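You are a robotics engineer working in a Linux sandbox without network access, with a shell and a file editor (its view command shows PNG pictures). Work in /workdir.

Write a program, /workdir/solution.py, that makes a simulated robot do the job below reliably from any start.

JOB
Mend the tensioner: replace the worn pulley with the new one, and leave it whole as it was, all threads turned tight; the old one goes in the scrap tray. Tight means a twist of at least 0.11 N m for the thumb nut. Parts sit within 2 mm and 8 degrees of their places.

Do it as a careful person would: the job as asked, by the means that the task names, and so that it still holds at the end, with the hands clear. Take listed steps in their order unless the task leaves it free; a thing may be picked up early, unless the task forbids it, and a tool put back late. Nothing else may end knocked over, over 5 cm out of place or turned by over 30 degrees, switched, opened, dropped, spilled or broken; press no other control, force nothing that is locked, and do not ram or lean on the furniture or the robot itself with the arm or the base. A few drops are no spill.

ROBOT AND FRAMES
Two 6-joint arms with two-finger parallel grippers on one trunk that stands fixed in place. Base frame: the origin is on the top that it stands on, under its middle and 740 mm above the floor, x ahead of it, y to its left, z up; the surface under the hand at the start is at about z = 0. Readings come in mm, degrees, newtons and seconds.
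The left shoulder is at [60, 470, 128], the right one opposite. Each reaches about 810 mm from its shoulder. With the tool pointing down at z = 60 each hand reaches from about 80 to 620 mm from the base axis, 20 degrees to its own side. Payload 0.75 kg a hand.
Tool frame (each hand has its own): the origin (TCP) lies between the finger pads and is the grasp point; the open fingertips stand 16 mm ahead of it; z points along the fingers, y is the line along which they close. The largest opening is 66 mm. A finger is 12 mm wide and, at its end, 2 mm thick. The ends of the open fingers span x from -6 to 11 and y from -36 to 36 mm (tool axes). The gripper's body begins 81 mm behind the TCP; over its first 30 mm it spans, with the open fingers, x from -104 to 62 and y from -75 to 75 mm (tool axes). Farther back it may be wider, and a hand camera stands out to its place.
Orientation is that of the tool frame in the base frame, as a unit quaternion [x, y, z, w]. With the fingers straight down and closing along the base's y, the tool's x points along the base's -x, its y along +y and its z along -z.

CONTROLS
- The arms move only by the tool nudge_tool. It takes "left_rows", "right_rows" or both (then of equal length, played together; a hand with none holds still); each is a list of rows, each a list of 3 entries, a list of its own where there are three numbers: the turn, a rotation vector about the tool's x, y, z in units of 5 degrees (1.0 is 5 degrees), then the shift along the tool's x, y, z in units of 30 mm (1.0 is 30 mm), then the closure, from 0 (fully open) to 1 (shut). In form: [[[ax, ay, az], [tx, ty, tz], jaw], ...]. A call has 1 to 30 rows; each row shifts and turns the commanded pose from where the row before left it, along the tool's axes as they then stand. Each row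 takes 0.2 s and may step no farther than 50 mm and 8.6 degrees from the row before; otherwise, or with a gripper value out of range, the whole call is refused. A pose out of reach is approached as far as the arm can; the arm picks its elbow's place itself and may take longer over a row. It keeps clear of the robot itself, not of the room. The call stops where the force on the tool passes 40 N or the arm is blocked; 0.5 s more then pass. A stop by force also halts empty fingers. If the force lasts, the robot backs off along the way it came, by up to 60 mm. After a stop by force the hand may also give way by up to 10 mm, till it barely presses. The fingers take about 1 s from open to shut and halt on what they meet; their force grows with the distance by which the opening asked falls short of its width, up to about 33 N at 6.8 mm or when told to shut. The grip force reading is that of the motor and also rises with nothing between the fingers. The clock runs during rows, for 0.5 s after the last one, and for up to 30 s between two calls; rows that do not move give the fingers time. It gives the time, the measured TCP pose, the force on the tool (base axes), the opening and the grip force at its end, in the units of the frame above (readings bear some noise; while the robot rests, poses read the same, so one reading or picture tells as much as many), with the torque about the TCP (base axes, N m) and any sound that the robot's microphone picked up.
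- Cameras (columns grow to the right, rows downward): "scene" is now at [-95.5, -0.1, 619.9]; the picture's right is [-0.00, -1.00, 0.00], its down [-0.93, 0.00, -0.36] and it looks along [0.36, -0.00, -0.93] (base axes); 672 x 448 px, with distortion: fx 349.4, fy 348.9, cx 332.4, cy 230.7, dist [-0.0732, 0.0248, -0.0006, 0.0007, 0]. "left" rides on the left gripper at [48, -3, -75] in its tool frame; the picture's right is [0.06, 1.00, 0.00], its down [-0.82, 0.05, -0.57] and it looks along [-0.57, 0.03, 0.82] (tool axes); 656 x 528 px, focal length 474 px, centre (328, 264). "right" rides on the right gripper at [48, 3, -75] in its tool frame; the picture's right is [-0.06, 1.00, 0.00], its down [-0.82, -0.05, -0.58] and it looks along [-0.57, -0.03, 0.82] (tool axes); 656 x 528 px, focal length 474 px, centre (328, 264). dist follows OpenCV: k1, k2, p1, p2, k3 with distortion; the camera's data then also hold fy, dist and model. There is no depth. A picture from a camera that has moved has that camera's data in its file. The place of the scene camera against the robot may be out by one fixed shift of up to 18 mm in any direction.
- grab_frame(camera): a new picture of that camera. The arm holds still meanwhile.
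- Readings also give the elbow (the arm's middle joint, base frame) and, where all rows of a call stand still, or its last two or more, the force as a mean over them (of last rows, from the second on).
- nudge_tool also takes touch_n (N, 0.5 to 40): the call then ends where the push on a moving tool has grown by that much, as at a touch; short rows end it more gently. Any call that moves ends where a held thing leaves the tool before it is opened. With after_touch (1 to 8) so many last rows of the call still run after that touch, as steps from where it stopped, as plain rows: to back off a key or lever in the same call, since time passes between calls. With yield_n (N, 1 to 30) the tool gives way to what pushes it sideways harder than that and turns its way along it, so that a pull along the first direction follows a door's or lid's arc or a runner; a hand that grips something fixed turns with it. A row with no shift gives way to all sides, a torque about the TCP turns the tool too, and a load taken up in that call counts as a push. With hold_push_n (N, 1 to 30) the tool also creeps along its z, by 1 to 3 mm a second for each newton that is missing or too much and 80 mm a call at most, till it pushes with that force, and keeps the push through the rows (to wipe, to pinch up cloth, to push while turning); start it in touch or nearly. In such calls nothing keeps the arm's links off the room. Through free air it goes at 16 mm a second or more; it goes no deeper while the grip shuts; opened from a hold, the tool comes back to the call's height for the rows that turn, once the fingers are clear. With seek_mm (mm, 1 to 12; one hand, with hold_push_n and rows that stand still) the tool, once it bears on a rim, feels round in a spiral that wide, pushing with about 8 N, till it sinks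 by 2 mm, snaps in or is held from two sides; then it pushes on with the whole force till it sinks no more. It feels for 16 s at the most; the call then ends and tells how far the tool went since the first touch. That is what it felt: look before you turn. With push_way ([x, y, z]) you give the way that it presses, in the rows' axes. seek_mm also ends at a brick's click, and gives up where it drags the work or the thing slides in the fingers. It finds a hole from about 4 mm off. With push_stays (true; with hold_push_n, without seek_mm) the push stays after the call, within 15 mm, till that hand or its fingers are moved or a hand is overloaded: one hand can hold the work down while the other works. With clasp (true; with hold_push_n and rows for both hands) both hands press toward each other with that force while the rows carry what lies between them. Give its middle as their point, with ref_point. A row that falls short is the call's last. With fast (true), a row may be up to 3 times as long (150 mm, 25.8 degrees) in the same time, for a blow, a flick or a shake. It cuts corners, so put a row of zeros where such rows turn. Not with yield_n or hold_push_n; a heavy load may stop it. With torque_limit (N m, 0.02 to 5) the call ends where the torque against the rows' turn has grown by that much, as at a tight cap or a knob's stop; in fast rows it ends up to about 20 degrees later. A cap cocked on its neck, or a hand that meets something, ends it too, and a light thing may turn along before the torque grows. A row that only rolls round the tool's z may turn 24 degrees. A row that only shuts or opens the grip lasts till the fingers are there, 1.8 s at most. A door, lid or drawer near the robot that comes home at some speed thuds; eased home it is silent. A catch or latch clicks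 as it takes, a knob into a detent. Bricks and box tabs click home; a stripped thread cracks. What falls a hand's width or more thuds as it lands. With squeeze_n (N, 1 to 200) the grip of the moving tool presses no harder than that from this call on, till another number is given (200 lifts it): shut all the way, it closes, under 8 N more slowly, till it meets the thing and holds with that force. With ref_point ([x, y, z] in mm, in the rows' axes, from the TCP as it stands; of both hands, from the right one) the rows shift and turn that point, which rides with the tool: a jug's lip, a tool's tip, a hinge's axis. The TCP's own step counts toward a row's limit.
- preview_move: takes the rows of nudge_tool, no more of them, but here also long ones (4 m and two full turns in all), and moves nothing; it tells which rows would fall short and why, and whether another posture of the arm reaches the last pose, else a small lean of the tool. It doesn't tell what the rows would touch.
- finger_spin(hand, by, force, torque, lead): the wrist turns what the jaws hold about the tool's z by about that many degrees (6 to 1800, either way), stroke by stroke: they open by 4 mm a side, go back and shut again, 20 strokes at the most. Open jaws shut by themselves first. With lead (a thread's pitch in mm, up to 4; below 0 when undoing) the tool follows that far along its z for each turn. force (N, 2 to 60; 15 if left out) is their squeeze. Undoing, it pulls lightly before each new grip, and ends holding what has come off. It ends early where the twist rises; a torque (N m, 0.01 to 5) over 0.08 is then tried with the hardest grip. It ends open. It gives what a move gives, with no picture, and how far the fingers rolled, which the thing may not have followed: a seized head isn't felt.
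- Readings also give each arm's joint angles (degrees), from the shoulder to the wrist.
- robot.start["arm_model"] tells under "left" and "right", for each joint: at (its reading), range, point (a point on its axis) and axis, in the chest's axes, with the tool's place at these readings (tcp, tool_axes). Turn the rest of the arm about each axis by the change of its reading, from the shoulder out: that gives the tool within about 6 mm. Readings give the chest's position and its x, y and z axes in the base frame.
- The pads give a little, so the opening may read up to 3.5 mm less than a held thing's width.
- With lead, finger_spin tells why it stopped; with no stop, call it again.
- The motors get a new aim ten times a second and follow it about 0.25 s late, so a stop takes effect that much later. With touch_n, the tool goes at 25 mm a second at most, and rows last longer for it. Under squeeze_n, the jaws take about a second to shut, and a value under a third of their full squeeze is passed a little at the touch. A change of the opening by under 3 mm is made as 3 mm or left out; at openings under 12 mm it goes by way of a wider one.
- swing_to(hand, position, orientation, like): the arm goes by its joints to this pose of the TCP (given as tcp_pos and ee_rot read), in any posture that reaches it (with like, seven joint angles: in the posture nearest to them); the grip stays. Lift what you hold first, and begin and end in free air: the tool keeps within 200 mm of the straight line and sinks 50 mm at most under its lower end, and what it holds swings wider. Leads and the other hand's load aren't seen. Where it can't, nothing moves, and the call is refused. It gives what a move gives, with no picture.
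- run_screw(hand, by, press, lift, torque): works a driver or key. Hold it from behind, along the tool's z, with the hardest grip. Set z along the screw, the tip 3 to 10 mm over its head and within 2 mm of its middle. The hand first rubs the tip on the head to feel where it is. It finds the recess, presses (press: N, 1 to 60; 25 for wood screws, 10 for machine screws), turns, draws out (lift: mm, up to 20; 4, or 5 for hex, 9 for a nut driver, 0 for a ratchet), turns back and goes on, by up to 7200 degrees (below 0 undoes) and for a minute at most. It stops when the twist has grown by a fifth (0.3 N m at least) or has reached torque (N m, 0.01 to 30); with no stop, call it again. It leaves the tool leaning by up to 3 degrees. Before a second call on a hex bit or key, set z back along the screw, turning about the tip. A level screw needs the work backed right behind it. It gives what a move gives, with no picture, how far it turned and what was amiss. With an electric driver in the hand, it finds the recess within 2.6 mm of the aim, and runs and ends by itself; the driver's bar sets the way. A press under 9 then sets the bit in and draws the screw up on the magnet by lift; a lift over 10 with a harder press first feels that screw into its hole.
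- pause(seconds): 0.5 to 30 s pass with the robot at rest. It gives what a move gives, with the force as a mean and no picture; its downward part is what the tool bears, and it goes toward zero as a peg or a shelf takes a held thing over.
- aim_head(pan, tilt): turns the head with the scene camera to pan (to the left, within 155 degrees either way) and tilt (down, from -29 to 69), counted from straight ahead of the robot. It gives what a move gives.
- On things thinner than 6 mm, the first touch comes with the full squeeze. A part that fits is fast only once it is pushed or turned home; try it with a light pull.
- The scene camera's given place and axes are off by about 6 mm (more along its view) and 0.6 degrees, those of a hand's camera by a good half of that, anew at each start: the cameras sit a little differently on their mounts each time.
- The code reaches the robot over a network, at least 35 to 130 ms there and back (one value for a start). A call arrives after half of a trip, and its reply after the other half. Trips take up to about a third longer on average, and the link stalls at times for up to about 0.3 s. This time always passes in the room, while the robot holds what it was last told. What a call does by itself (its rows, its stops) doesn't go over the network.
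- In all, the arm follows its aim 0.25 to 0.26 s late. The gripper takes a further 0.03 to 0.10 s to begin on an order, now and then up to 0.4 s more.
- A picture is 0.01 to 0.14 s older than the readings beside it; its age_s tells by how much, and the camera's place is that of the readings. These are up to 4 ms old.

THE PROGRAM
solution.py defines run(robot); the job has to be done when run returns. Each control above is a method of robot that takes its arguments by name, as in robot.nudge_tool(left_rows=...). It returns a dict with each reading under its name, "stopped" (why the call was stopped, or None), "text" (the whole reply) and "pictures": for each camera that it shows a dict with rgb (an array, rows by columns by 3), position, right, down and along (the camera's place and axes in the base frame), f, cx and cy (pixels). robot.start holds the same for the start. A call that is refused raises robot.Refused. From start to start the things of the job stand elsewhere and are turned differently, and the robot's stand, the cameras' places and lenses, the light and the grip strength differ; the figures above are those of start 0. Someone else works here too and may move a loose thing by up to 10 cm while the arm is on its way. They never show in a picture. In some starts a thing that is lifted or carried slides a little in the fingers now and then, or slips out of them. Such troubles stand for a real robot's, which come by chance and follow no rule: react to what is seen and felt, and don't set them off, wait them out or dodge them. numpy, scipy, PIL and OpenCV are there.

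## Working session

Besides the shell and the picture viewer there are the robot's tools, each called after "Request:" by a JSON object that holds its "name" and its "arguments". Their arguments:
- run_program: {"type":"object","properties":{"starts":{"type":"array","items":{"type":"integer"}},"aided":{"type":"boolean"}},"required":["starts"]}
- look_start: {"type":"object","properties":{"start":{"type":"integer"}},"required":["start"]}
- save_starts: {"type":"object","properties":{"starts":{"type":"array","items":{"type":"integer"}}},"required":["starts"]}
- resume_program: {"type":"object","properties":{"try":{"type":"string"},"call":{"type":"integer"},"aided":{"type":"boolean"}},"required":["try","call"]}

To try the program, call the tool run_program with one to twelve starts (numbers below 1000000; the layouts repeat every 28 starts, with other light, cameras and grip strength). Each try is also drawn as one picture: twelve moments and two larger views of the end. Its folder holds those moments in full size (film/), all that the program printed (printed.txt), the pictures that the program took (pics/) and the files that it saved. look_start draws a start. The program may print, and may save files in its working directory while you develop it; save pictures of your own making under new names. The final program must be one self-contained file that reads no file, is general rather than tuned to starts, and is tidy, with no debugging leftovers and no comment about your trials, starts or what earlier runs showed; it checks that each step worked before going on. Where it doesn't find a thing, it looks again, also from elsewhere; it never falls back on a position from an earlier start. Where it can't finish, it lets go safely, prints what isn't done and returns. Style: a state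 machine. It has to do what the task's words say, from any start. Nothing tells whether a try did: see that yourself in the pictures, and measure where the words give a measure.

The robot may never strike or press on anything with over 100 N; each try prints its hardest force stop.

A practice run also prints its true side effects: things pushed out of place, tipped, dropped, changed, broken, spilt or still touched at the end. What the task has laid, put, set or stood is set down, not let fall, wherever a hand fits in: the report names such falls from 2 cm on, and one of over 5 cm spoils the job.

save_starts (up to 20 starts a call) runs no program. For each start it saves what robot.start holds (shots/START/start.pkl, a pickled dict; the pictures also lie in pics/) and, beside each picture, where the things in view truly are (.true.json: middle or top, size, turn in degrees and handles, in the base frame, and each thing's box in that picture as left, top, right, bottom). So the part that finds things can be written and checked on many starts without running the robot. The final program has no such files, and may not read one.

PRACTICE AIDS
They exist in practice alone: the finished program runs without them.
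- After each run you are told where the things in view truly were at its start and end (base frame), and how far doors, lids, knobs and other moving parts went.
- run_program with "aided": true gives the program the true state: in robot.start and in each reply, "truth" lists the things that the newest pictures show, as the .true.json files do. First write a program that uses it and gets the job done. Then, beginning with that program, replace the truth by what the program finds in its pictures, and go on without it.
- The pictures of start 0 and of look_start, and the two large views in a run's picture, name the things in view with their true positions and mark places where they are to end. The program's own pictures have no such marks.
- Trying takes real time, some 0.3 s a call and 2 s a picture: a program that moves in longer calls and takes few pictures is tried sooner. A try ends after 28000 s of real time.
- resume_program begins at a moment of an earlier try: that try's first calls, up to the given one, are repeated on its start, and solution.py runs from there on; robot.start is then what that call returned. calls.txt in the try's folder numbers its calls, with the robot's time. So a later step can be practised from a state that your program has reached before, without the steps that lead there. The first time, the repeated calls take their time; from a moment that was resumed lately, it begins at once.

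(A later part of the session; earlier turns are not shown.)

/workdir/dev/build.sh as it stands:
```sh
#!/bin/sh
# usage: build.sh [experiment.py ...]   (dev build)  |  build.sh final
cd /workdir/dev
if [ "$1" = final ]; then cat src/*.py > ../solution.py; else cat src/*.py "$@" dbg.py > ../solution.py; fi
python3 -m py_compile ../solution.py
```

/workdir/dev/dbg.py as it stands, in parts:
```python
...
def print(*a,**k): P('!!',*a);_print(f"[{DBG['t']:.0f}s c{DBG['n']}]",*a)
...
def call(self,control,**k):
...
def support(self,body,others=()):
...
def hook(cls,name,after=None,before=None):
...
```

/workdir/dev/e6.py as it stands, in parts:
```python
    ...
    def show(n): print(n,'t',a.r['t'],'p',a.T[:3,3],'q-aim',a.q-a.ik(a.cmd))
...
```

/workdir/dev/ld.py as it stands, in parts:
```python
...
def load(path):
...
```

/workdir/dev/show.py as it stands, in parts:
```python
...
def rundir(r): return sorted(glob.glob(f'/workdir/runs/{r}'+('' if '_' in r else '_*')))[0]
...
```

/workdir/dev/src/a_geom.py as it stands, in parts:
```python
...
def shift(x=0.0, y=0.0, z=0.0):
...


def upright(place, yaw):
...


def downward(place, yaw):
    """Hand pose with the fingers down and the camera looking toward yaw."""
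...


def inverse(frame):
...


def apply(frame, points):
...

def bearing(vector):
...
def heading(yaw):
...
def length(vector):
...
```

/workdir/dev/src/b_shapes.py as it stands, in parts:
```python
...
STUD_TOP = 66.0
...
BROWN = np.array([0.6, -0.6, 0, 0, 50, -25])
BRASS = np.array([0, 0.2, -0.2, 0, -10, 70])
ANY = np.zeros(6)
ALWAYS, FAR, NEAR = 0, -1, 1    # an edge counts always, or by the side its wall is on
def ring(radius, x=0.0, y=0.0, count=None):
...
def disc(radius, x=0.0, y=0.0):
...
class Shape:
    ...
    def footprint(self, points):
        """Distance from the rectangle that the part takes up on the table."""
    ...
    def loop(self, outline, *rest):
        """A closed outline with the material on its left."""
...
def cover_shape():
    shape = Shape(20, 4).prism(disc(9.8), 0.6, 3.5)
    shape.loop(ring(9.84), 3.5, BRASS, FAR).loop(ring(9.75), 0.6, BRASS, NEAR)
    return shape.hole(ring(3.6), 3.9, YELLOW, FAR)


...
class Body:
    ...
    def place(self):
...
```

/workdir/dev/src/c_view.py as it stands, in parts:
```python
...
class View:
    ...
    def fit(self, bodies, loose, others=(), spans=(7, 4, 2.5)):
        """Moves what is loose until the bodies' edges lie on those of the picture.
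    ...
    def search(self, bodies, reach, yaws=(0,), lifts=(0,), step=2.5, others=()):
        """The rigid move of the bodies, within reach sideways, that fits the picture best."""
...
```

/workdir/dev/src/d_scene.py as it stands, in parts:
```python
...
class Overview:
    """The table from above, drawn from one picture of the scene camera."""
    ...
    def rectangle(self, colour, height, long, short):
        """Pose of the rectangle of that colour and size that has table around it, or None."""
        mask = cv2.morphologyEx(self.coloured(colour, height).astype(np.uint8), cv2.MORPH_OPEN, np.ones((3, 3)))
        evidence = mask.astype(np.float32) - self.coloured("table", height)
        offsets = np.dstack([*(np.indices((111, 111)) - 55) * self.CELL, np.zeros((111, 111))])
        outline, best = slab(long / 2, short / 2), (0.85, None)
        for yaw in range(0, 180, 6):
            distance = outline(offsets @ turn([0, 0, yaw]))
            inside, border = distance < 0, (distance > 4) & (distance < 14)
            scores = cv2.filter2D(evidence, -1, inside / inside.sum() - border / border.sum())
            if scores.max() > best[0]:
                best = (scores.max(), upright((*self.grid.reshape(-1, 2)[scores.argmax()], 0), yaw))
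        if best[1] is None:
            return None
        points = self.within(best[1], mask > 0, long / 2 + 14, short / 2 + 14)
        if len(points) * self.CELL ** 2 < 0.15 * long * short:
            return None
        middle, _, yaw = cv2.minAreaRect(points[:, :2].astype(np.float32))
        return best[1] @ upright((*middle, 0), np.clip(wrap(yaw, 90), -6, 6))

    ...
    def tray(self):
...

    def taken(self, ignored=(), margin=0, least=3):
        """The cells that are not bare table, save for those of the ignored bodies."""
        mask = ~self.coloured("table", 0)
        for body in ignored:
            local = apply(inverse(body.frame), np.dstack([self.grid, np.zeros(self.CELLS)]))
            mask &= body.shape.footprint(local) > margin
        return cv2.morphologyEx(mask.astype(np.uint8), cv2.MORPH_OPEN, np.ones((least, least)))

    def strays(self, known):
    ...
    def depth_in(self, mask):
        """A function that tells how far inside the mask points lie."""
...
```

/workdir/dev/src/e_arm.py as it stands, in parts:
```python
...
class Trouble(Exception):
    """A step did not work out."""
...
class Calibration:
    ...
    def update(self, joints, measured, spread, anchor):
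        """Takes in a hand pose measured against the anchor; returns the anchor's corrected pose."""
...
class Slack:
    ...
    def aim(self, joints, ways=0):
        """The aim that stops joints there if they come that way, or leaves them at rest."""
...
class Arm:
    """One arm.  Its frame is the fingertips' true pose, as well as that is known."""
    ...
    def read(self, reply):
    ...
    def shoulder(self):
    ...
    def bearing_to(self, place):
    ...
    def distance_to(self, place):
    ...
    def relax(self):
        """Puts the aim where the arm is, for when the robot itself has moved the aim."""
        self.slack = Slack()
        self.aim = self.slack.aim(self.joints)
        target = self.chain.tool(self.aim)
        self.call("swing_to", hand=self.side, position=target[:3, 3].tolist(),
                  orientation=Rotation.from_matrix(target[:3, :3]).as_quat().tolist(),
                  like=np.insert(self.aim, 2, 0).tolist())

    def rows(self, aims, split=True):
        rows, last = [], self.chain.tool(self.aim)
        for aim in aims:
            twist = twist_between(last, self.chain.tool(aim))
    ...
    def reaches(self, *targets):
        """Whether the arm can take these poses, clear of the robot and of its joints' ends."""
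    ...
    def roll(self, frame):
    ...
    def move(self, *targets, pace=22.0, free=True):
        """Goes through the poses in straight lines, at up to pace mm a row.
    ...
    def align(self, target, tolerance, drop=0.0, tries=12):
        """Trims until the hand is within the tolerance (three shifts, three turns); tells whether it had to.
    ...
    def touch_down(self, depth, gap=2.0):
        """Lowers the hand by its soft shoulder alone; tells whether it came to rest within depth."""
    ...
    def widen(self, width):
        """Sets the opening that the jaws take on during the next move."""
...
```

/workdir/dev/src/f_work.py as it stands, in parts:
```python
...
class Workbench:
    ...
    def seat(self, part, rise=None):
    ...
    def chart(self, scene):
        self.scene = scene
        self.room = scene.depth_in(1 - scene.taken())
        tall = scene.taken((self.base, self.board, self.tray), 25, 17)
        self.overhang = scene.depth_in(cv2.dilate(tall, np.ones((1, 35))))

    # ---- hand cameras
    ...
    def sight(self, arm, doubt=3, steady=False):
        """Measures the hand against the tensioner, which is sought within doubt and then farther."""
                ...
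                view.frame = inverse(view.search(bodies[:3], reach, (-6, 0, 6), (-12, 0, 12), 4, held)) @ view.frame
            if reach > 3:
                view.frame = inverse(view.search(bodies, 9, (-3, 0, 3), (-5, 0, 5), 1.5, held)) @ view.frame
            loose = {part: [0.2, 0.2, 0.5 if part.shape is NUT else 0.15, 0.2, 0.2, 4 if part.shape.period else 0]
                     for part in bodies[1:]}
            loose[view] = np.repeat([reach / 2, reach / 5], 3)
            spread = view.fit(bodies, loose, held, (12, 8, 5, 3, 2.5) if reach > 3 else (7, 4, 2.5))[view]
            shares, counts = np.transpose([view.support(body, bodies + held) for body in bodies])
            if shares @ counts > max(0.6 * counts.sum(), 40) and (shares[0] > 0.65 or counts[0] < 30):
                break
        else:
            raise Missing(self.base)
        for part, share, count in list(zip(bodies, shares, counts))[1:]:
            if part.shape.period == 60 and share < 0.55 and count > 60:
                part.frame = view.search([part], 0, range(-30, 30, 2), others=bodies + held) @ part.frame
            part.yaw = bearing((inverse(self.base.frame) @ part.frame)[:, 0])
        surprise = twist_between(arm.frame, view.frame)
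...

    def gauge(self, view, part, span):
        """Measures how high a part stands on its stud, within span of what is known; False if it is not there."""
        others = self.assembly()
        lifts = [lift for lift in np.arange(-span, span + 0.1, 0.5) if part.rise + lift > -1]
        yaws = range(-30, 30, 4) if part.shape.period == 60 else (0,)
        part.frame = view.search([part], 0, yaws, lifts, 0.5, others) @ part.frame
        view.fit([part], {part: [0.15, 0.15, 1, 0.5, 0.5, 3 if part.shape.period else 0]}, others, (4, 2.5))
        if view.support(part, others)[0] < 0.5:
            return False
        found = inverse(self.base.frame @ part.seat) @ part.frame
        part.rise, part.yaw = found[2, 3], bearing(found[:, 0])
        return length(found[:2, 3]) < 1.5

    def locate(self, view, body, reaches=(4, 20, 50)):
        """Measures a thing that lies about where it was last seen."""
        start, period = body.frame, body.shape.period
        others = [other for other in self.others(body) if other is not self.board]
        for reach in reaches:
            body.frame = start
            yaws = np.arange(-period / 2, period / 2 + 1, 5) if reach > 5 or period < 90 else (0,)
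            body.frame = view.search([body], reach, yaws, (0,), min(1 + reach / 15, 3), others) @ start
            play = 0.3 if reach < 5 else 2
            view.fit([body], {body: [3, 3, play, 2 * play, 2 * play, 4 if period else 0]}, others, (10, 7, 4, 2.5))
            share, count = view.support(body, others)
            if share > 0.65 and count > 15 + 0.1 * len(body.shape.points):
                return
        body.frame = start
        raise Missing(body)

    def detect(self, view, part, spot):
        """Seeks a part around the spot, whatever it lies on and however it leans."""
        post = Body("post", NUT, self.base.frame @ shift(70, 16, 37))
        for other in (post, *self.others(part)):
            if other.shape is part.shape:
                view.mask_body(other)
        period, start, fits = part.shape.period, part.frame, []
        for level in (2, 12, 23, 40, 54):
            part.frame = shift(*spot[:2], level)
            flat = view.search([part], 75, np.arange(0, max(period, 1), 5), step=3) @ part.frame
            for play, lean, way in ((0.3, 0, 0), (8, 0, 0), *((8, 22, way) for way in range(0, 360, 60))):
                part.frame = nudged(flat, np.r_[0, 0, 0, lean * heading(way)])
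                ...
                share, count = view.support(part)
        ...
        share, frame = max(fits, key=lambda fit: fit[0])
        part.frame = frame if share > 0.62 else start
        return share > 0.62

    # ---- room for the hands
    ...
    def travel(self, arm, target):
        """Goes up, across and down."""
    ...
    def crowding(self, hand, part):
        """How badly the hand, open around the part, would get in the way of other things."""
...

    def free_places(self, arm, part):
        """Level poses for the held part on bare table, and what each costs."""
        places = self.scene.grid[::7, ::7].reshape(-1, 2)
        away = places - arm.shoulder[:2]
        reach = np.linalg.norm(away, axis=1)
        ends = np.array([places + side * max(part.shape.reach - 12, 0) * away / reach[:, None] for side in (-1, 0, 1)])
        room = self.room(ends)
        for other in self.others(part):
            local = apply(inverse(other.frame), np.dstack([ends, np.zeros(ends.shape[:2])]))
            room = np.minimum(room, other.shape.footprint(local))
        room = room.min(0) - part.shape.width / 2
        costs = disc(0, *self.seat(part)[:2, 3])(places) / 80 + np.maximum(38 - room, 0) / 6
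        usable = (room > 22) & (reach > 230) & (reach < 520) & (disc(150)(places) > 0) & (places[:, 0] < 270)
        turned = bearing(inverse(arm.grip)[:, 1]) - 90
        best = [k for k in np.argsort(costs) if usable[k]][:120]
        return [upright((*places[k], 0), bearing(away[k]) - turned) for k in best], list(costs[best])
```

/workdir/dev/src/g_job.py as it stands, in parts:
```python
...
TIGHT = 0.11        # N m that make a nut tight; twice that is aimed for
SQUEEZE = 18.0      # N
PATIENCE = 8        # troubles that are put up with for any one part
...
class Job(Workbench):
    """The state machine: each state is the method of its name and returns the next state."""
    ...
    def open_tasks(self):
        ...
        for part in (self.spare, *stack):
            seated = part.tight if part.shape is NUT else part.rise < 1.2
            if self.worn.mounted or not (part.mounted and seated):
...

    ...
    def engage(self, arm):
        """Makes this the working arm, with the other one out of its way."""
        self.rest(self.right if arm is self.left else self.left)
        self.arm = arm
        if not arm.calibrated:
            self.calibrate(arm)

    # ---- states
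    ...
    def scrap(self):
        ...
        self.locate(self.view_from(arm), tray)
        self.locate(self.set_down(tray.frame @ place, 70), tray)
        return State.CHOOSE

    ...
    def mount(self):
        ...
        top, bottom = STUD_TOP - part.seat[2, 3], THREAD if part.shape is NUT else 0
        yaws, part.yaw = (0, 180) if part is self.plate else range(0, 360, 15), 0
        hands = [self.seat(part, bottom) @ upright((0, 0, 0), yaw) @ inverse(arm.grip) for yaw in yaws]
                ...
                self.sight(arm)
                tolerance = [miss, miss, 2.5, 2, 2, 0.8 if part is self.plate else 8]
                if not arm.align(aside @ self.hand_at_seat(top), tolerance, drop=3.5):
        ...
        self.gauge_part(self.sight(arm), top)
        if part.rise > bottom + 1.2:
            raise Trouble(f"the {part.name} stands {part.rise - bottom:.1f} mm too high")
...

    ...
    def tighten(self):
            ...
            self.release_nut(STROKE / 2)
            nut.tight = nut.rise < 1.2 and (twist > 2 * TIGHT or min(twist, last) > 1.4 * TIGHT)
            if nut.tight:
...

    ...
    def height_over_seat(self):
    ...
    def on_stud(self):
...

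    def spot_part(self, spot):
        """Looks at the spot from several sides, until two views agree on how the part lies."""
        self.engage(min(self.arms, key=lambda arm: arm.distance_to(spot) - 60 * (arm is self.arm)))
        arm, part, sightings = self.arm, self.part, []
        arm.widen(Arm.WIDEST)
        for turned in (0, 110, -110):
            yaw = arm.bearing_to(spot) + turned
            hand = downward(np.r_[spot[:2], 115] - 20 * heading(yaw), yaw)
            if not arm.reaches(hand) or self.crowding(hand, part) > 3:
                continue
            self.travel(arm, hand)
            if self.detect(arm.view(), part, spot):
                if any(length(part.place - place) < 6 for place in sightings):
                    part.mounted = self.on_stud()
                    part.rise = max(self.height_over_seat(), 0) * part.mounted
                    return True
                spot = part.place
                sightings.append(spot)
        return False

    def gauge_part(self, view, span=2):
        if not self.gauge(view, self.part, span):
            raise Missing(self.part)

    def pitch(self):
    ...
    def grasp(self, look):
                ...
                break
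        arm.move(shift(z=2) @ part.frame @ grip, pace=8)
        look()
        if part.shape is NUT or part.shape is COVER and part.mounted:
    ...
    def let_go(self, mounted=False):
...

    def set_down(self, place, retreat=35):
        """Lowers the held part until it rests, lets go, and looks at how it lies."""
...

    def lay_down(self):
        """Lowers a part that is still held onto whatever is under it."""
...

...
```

View /tmp/a.png

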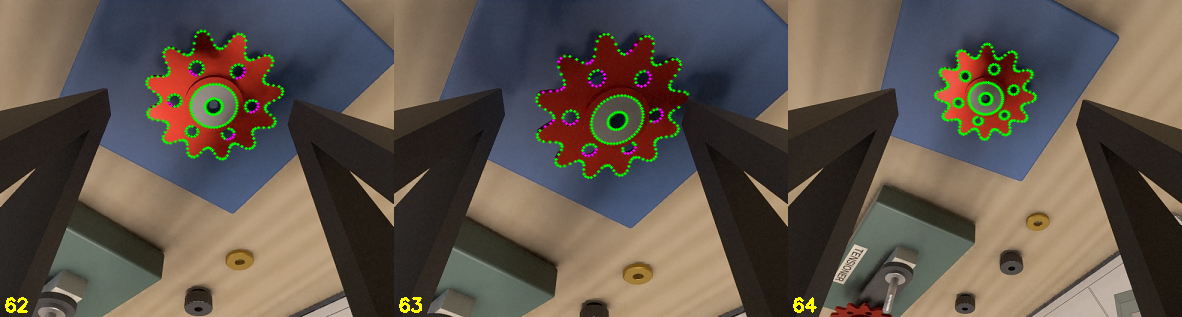

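```bash
cd /workdir/dev; python3 - <<'E'
import pickle,numpy as np,glob
np.set_printoptions(precision=1,suppress=True,linewidth=200)
for d in sorted(glob.glob('/workdir/runs/023_*')):
    D=pickle.load(open(d+'/dbg.pkl','rb'));X=[]
    for n,s in D['snap'].items():
        S=pickle.loads(s[1])
        if s[0] in('search',): break
        X.append([abs(a['sl']).max() for a in S['a']])
        if d.endswith('start1') and n<300: print(n,s[0],S['arm'],S['a'][0]['sl'],S['a'][0]['frame'][:3,3])
    print(d[-7:],np.max(X,0),np.median(X,0))
E
```

```text
0 survey 0 [0. 0. 0. 0. 0. 0.] [331.4 125.4 203.9]
7 choose 0 [ 0.1  0.   0.   0.  -0.   0.1] [290.1 431.5 205.9]
18 unscrew 0 [ 0.1  0.  -0.1  0.   0.   0.1] [118.2  54.   98.9]
82 take_off 0 [ 0.1  0.2 -0.1  0.1 -0.1 -0.2] [114.5   5.   68.4]
92 set_aside 0 [ 0.1  0.1 -0.1  0.1 -0.  -0.2] [114.    3.7  79.3]
102 unscrew 0 [ 0.1  0.1 -0.1  0.1 -0.  -0.3] [213.1  -5.7  38.9]
160 take_off 0 [ 0.1  0.1 -0.1  0.1  0.  -0.5] [127.5  72.9  67.2]
171 set_aside 0 [ 0.1 -0.  -0.   0.1  0.  -0.7] [126.3  72.9  75.8]
181 take_off 0 [ 0.1  0.1 -0.4  0.1  0.1 -0.7] [226.4  85.2  35.8]
193 set_aside 0 [ 0.1  0.  -0.3  0.   0.  -0.7] [120.   34.9  71.4]
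206 take_off 0 [ 0.1 -0.3 -0.   0.  -0.1 -0.7] [  7.6 214.5  33.4]
217 set_aside 0 [ 0.1 -0.1  0.   0.1 -0.1 -0.7] [128.5  70.4  75.9]
227 choose 0 [ 0.1 -0.1 -0.1  0.1 -0.1 -0.7] [227.3 136.3  36.2]
239 take_off 1 [ 0.1  0.1 -0.3  0.1 -0.1 -0.7] [283.4 433.4 205.2]
252 scrap 1 [ 0.1  0.1 -0.3  0.1 -0.1 -0.7] [283.4 433.4 205.2]
263 recover 1 [ 0.1  0.1 -0.3  0.1 -0.1 -0.7] [283.4 433.4 205.2]
265 scrap 1 [ 0.1  0.1 -0.3  0.1 -0.1 -0.7] [283.4 433.4 205.2]
278 choose 1 [ 0.1  0.1 -0.3  0.1 -0.1 -0.7] [283.4 433.4 205.2]
279 pick_up 0 [ 0.1  0.1 -0.3  0.1 -0.1 -0.7] [283.4 433.4 205.2]
_start1 [1.  0.3] [0.7 0.1]
start11 [0.1 0.2] [0.1 0.1]
start13 [1.  0.6] [0.4 0.3]
start14 [0.7 0.8] [0.3 0.6]
start16 [0.8 0.2] [0.4 0.2]
start18 [1.1 0.2] [0.7 0.1]
start19 [1.5 0.2] [1.  0.1]
start20 [0.7 0.2] [0.4 0.2]
start21 [0.2 1.2] [0.1 0.6]
start23 [0.9 0.2] [0.7 0.1]
_start8 [1.8 0.1] [0.8 0.1]
_start9 [1.4 0.2] [0.9 0.1]
```

```bash
cd /workdir/dev; cat >> vlib.py <<'E'
def job_at(r,n):
    import show
    D=pickle.load(open(show.rundir(r)+'/dbg.pkl','rb'));S=pickle.loads(D['snap'][max(k for k in D['snap'] if k<=n)][1])
    class Fake:
        start=D['start'];Refused=KeyError
        def preview_move(s,**k): return dict(text='')
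    j=Job(Fake());bodies=[j.base,j.board,j.tray,*j.parts];at=lambda i:None if i is None else bodies[i]
    for b,d in zip(bodies,S['b']): vars(b).update(d)
    for a,d in zip(j.arms,S['a']):
        a.calibration.state,a.calibration.covariance=d.pop('cal');a.slack.drift=d.pop('sl');d.pop('ch');d['held']=at(d['held']);vars(a).update(d)
    j.arm,j.part,j.missing=j.arms[S['arm']],at(S['part']),at(S['missing']);j.chart(Overview(D['scene']));return j
E
cat > /tmp/t2.py <<'E'
import sys;sys.path.insert(0,'/workdir/dev')
from vlib import *
np.set_printoptions(precision=1,suppress=True,linewidth=200)
j=job_at('023_start21',194);arm,part=j.arm,j.part
places,costs=j.free_places(arm,part);H=[p@inverse(arm.grip) for p in places]
R=np.array([[*p[:2,3],c,j.crowding(h,part),abs(arm.roll(h))/60] for p,c,h in zip(places,costs,H)]);print(len(R));print(R[np.argsort(R[:,2:].sum(1))][:12])
g=j.scene.grid;oh=j.overhang(g);im=np.dstack([np.clip(oh*4,0,255),j.scene.taken()*120,j.scene.taken()*120]).astype(np.uint8)
for p in places: cv2.circle(im,tuple(((p[:2,3]-j.scene.CORNER)/2)[::-1].astype(int).tolist()),1,(255,255,255),-1)
cv2.imwrite('/tmp/a.png',cv2.resize(im[::-1,::-1,::-1],None,fx=2,fy=2))
E
python3 /tmp/t2.py
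```

```text
9
[[ 256.  -340.     3.5    4.7    0. ]
 [ 242.  -326.     3.3    4.9    0. ]
 [ 214.  -298.     3.6    5.3    0. ]
 [ 242.  -312.     3.8    5.2    0. ]
 [ 228.  -298.     4.9    6.1    0. ]
 [ 200.  -284.     5.     6.3    0. ]
 [ 214.  -284.     5.1    6.6    0. ]
 [ 256.  -326.     3.4    9.6    0. ]
 [ 256.  -312.     4.5    9.     0. ]]
```

View /tmp/a.png

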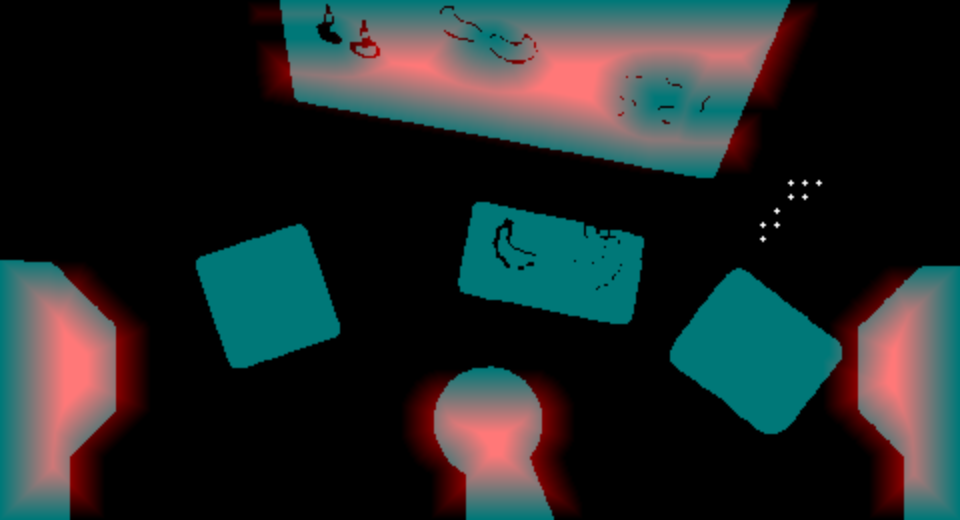

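```bash
cd /workdir/dev; cat > sub.py <<'E'
def sub(f,a,b):
    s=open(f).read();assert s.count(a)==1,(f,a,s.count(a));open(f,'w').write(s.replace(a,b))
def between(f,a,b,new):
    s=open(f).read();i=s.index(a);j=s.index(b,i+1) if b else len(s);open(f,'w').write(s[:i]+new+s[j:])
G,B,C,D,A,W,J=['/workdir/dev/src/'+n for n in('a_geom.py','b_shapes.py','c_view.py','d_scene.py','e_arm.py','f_work.py','g_job.py')]
E
python3 - <<'E'
from sub import *
sub(B,"BRASS = np.array([0, 0.2, -0.2, 0, -10, 70])","BRASS = np.array([0, 0.3, -0.3, 0, -40, 60])")
sub(B,"shape.loop(ring(9.84), 3.5, BRASS, FAR).loop(ring(9.75), 0.6, BRASS, NEAR)","shape.loop(ring(9.88), 3.5, BRASS, FAR).loop(ring(9.8), 0.6, BRASS, NEAR)")
sub(D,"def taken(self, ignored=(), margin=0, least=3):","def taken(self, ignored=(), margin=0):")
sub(D,"""np.ones((least, least)))
""","""np.ones((3, 3)))

    def bulky(self, ignored):
        \"\"\"The cells at and beside large things, which may be tall.\"\"\"
        mask = cv2.morphologyEx(self.taken(ignored, 25), cv2.MORPH_CLOSE, np.ones((11, 11)))
        return cv2.dilate(cv2.erode(mask, np.ones((17, 17))), np.ones((17, 51)))
""")
sub(W,"""        tall = scene.taken((self.base, self.board, self.tray), 25, 17)
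        self.overhang = scene.depth_in(cv2.dilate(tall, np.ones((1, 35))))
""","""        self.overhang = scene.depth_in(scene.bulky((self.base, self.board, self.tray)))
""")
between(W,"    def free_places(",None,'''    def free_places(self, arm, part):
        """Level poses for the held part on bare table, and what each costs."""
        spots = self.scene.grid[::7, ::7].reshape(-1, 2)
        reach = disc(0, *arm.shoulder[:2])(spots)
        spots = spots[(reach > 210) & (reach < 520) & (disc(150)(spots) > 0) & (spots[:, 0] < 300)]
        places = np.array([upright((*spot, 0), arm.bearing_to(spot) + roll)
                           for spot in spots for roll in range(-90, 91, 45)])
        ends = np.array([places[:, :3, 3] + side * max(part.shape.reach - 12, 0) * places[:, :3, 0]
                         for side in (-1, 0, 1)])
        room = self.room(ends)
        for other in self.others(part):
            room = np.minimum(room, other.shape.footprint(apply(inverse(other.frame), ends)))
        room = room.min(0) - part.shape.width / 2
        costs = disc(0, *self.seat(part)[:2, 3])(ends[1]) / 80 + np.maximum(38 - room, 0) / 6
        best = [k for k in np.argsort(costs) if room[k] > 15][:400]
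        turned = upright((0, 0, 0), 90 - bearing(inverse(arm.grip)[:, 1]))
        return list(places[best] @ turned), list(costs[best])

''')
sub(W,"max(0.6 * counts.sum(), 40) and (shares[0] > 0.65","max(0.65 * counts.sum(), 40) and (shares[0] > 0.68")
sub(W,"if share > 0.65 and count > 15","if share > 0.72 and count > 15")
sub(W,"""        part.frame = frame if share > 0.62 else start
        return share > 0.62
""","""        part.frame = frame if share > 0.65 else start
        return share > 0.65
""")
between(W,"    def gauge(","    def locate(",'''    def gauge(self, view, part, span):
        """Measures how high a part stands on its stud, within span of what is known; False if it is not there."""
        others, probe = self.others(part), Body(part.name, part.shape, self.seat(part))
        lifts = [lift for lift in np.arange(-span, span + 0.1, 0.5) if part.rise + lift > -1]
        yaws = range(-30, 30, 4) if part.shape.period == 60 else (0,)
        probe.frame = view.search([probe], 0, yaws, lifts, 0.5, others) @ probe.frame
        view.fit([probe], {probe: [0.15, 0.15, 1, 0.5, 0.5, 3 if part.shape.period else 0]}, others, (4, 2.5))
        found = inverse(self.base.frame @ part.seat) @ probe.frame
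        if view.support(probe, others)[0] < 0.47 or length(found[:2, 3]) > 1.5:
            return False
        part.frame, part.rise, part.yaw = probe.frame, found[2, 3], bearing(found[:, 0])
        return True

''')
sub(J,"""        self.arm = arm
        if not arm.calibrated:
""","""        self.arm = arm
        arm.relax()
        if not arm.calibrated:
""")
sub(J,"yaws, part.yaw = (0, 180) if part is self.plate else range(0, 360, 15), 0","yaws, part.yaw = range(0, 360, part.shape.period or 15), 0")
sub(J,"0.8 if part is self.plate else 8]","0.8 if part is self.plate else 5]")
sub(J,"if part.rise > bottom + 1.2:","if part.rise > bottom + SEATED:")
sub(J,"else part.rise < 1.2","else part.rise < SEATED")
sub(J,"nut.rise < 1.2 and (twist","nut.rise < SEATED and (twist")
sub(J,"SQUEEZE = 18.0 ","SEATED = 1.7        # a part counts as home within this height\nSQUEEZE = 18.0 ")
sub(J,"""        arm.move(shift(z=2) @ part.frame @ grip, pace=8)
""","""        arm.align(shift(z=hover) @ part.frame @ grip, [2, 2, 8, 3, 3, 6])
        arm.move(shift(z=2) @ part.frame @ grip, pace=8)
""")
between(J,"    def set_down(","    def lay_down(",'''    def set_down(self, place, press=8.0):
        """Lowers the hand until it rests, by at most press beyond the place; lets go and looks at the part."""
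        arm, part = self.arm, self.part
        hand = place @ inverse(arm.grip)
        proud = max(place[2, 3] - apply(hand, [(-1.5, 0, 0), (9, 0, 0)])[:, 2].min(), 0)
        arm.move(shift(z=proud + 3.5) @ hand, pace=8, free=False)
        arm.touch_down((arm.frame - hand)[2, 3] - proud + press, 1)
        if abs((arm.frame - hand)[2, 3] - proud) > 7:
            raise Trouble(f"the {part.name} does not come to rest")
        self.let_go()
        part.frame = upright((*part.place[:2], place[2, 3]), bearing(part.frame[:, 0]))
        part.dropped = False
        arm.move(shift(z=40) @ arm.frame, pace=16)
        self.locate(arm.view(), part)

''')
sub(J,"self.locate(self.set_down(tray.frame @ place, 70), tray)","self.set_down(tray.frame @ place, press=-1.5)")
between(J,"    def spot_part(","    def gauge_part(",'''    def spot_part(self, spot):
        """Looks at the spot from several sides, until two views agree on where the part is."""
        self.engage(min(self.arms, key=lambda arm: arm.distance_to(spot) - 60 * (arm is self.arm)))
        arm, part, sightings = self.arm, self.part, []
        arm.widen(Arm.WIDEST)
        for turned in (0, 110, -110):
            yaw = arm.bearing_to(spot) + turned
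            hand = downward(np.r_[spot[:2], 115] - 20 * heading(yaw), yaw)
            if not arm.reaches(hand) or self.crowding(hand, part) > 3:
                continue
            self.travel(arm, hand)
            by_stud = length((spot - self.seat(part)[:len(spot), 3])[:2]) < 30
            view = self.sight(arm) if by_stud else arm.view()
            mounted = by_stud and self.gauge(view, part, STUD_TOP - part.seat[2, 3])
            if mounted or self.detect(view, part, spot):
                if any(length(part.place - place) < 6 for place in sightings):
                    part.mounted = mounted or self.on_stud()
                    part.rise = max(self.height_over_seat(), 0) * part.mounted
                    return True
                spot = part.place
                sightings.append(spot)
        return False

''')
sub(J,"length((spot - self.seat(part)[:len(spot), 3])[:2]) < 30","length(spot[:2] - self.seat(part)[:2, 3]) < 30")
E
grep -n "hook(Workbench,'gauge'" dbg.py
```

```text
53:hook(Workbench,'gauge',lambda s,r,b,v,p,*a:P('  gauge',p.name,r,f'rise {p.rise:.2f} yaw {p.yaw:.1f}',np.array(v.seen[p.name]['sup'])))
```

```bash
cd /workdir/dev; python3 - <<'E'
from sub import *
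sub(A,"""        self.call("swing_to", hand=self.side, position=target[:3, 3].tolist(),
                  orientation=Rotation.from_matrix(target[:3, :3]).as_quat().tolist(),
                  like=np.insert(self.aim, 2, 0).tolist())
""","""        try:
            self.call("swing_to", hand=self.side, position=target[:3, 3].tolist(),
                      orientation=Rotation.from_matrix(target[:3, :3]).as_quat().tolist(),
                      like=np.insert(self.aim, 2, 0).tolist())
        except Trouble:
            self.aim = self.joints
""")
sub(A,'"""Puts the aim where the arm is, for when the robot itself has moved the aim."""','"""Sets the aim anew to where the arm is: stops move it, and rows let it drift."""')
sub('dbg.py',"hook(Workbench,'gauge'","hook(Workbench,'view_from',lambda s,v,b,arm:arm.held and v.support(arm.held))\nhook(Workbench,'gauge'")
E
sed -i 's/j.crowding(h,part),abs/j.crowding(h,part),abs/; s/\[:12\]/[:4]/' /tmp/t2.py; time python3 /tmp/t2.py; ./build.sh && python3 mock.py 0 | tail -2; python3 mock.py 3 0.1 | tail -4
cat > /tmp/t3.py <<'E'
import sys;sys.path.insert(0,'/workdir/dev')
from vlib import *
np.set_printoptions(precision=1,suppress=True,linewidth=200)
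for d in sorted(glob.glob('/workdir/runs/02[13]_*')):
    r=d.split('/')[-1];D=pickle.load(open(d+'/dbg.pkl','rb'));out=[]
    for n,s in D['snap'].items():
        if s[0]!='set_aside': continue
        j=job_at(r,n);arm,part=j.arm,j.part
        if part.name[0] not in 's' or part.name[1]!='i': continue
        places,costs=j.free_places(arm,part);H=[p@inverse(arm.grip) for p in places]
        R=np.array([[*p[:2,3],c,j.crowding(h,part),abs(arm.roll(h))/60] for p,c,h in zip(places,costs,H)]);out+=[len(R),R[np.argmin(R[:,2:].sum(1))]]
    print(r,*out)
E
python3 /tmp/t3.py
```

```text
276
[[ 228.  -326.     3.3    0.     0.7]
 [ 228.  -326.     3.3    0.     0.7]
 [ 256.  -382.     4.     0.     0. ]
 [ 228.  -340.     3.4    0.     0.7]]
[535s c535] END
calls 535 left to do []
[308s c308] UNSCREW: the tensioner is not in sight
[312s c312] Not done: the worn pulley is not in its final state, the new pulley is not in its final state, the bearing cover is not in its final state, the side plate is not in its final state, the first thumb nut is not in its final state, the second thumb nut is not in its final state
[312s c312] END
calls 312 left to do [('first thumb nut', 'SET_ASIDE'), ('side plate', 'SET_ASIDE'), ('bearing cover', 'SET_ASIDE'), ('worn pulley', 'SCRAP'), ('new pulley', 'MOUNT'), ('bearing cover', 'MOUNT'), ('side plate', 'MOUNT'), ('first thumb nut', 'MOUNT'), ('second thumb nut', 'MOUNT')]
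021_start0 312 [-24.  262.    3.6   1.7   0. ]
021_start12 180 [270.  388.    4.3   0.9   0. ]
021_start17 400 [242.  332.    3.3   0.1   0. ]
021_start25 334 [  32.  -214.     2.3    0.5    0. ]
021_start5 346 [  32.  -214.     2.9    0.     0. ]
021_start7 239 [-24.  248.    3.6   0.8   0. ]
023_start1 400 [256.  318.    3.9   0.    0. ]
023_start11
023_start13 400 [172.  304.    3.8   0.    0. ]
023_start14 400 [ 200.  -326.     3.9    0.7    0. ]
023_start16 366 [270.  360.    4.1   0.    0. ]
023_start18 245 [284.  332.    3.5   0.    0. ]
023_start19 264 [242.  360.    4.2   1.    0. ]
023_start20 400 [242.  248.    2.7   0.    0. ]
023_start21 276 [ 228.  -326.     3.3    0.     0.7]
023_start23 285 [-24.  262.    4.3   0.    0. ]
023_start8 380 [256.  304.    3.3   0.    0. ]
023_start9 400 [214.  346.    3.7   0.2   0. ]
real	0m0.672s
user	0m0.791s
sys	0m0.084s
```

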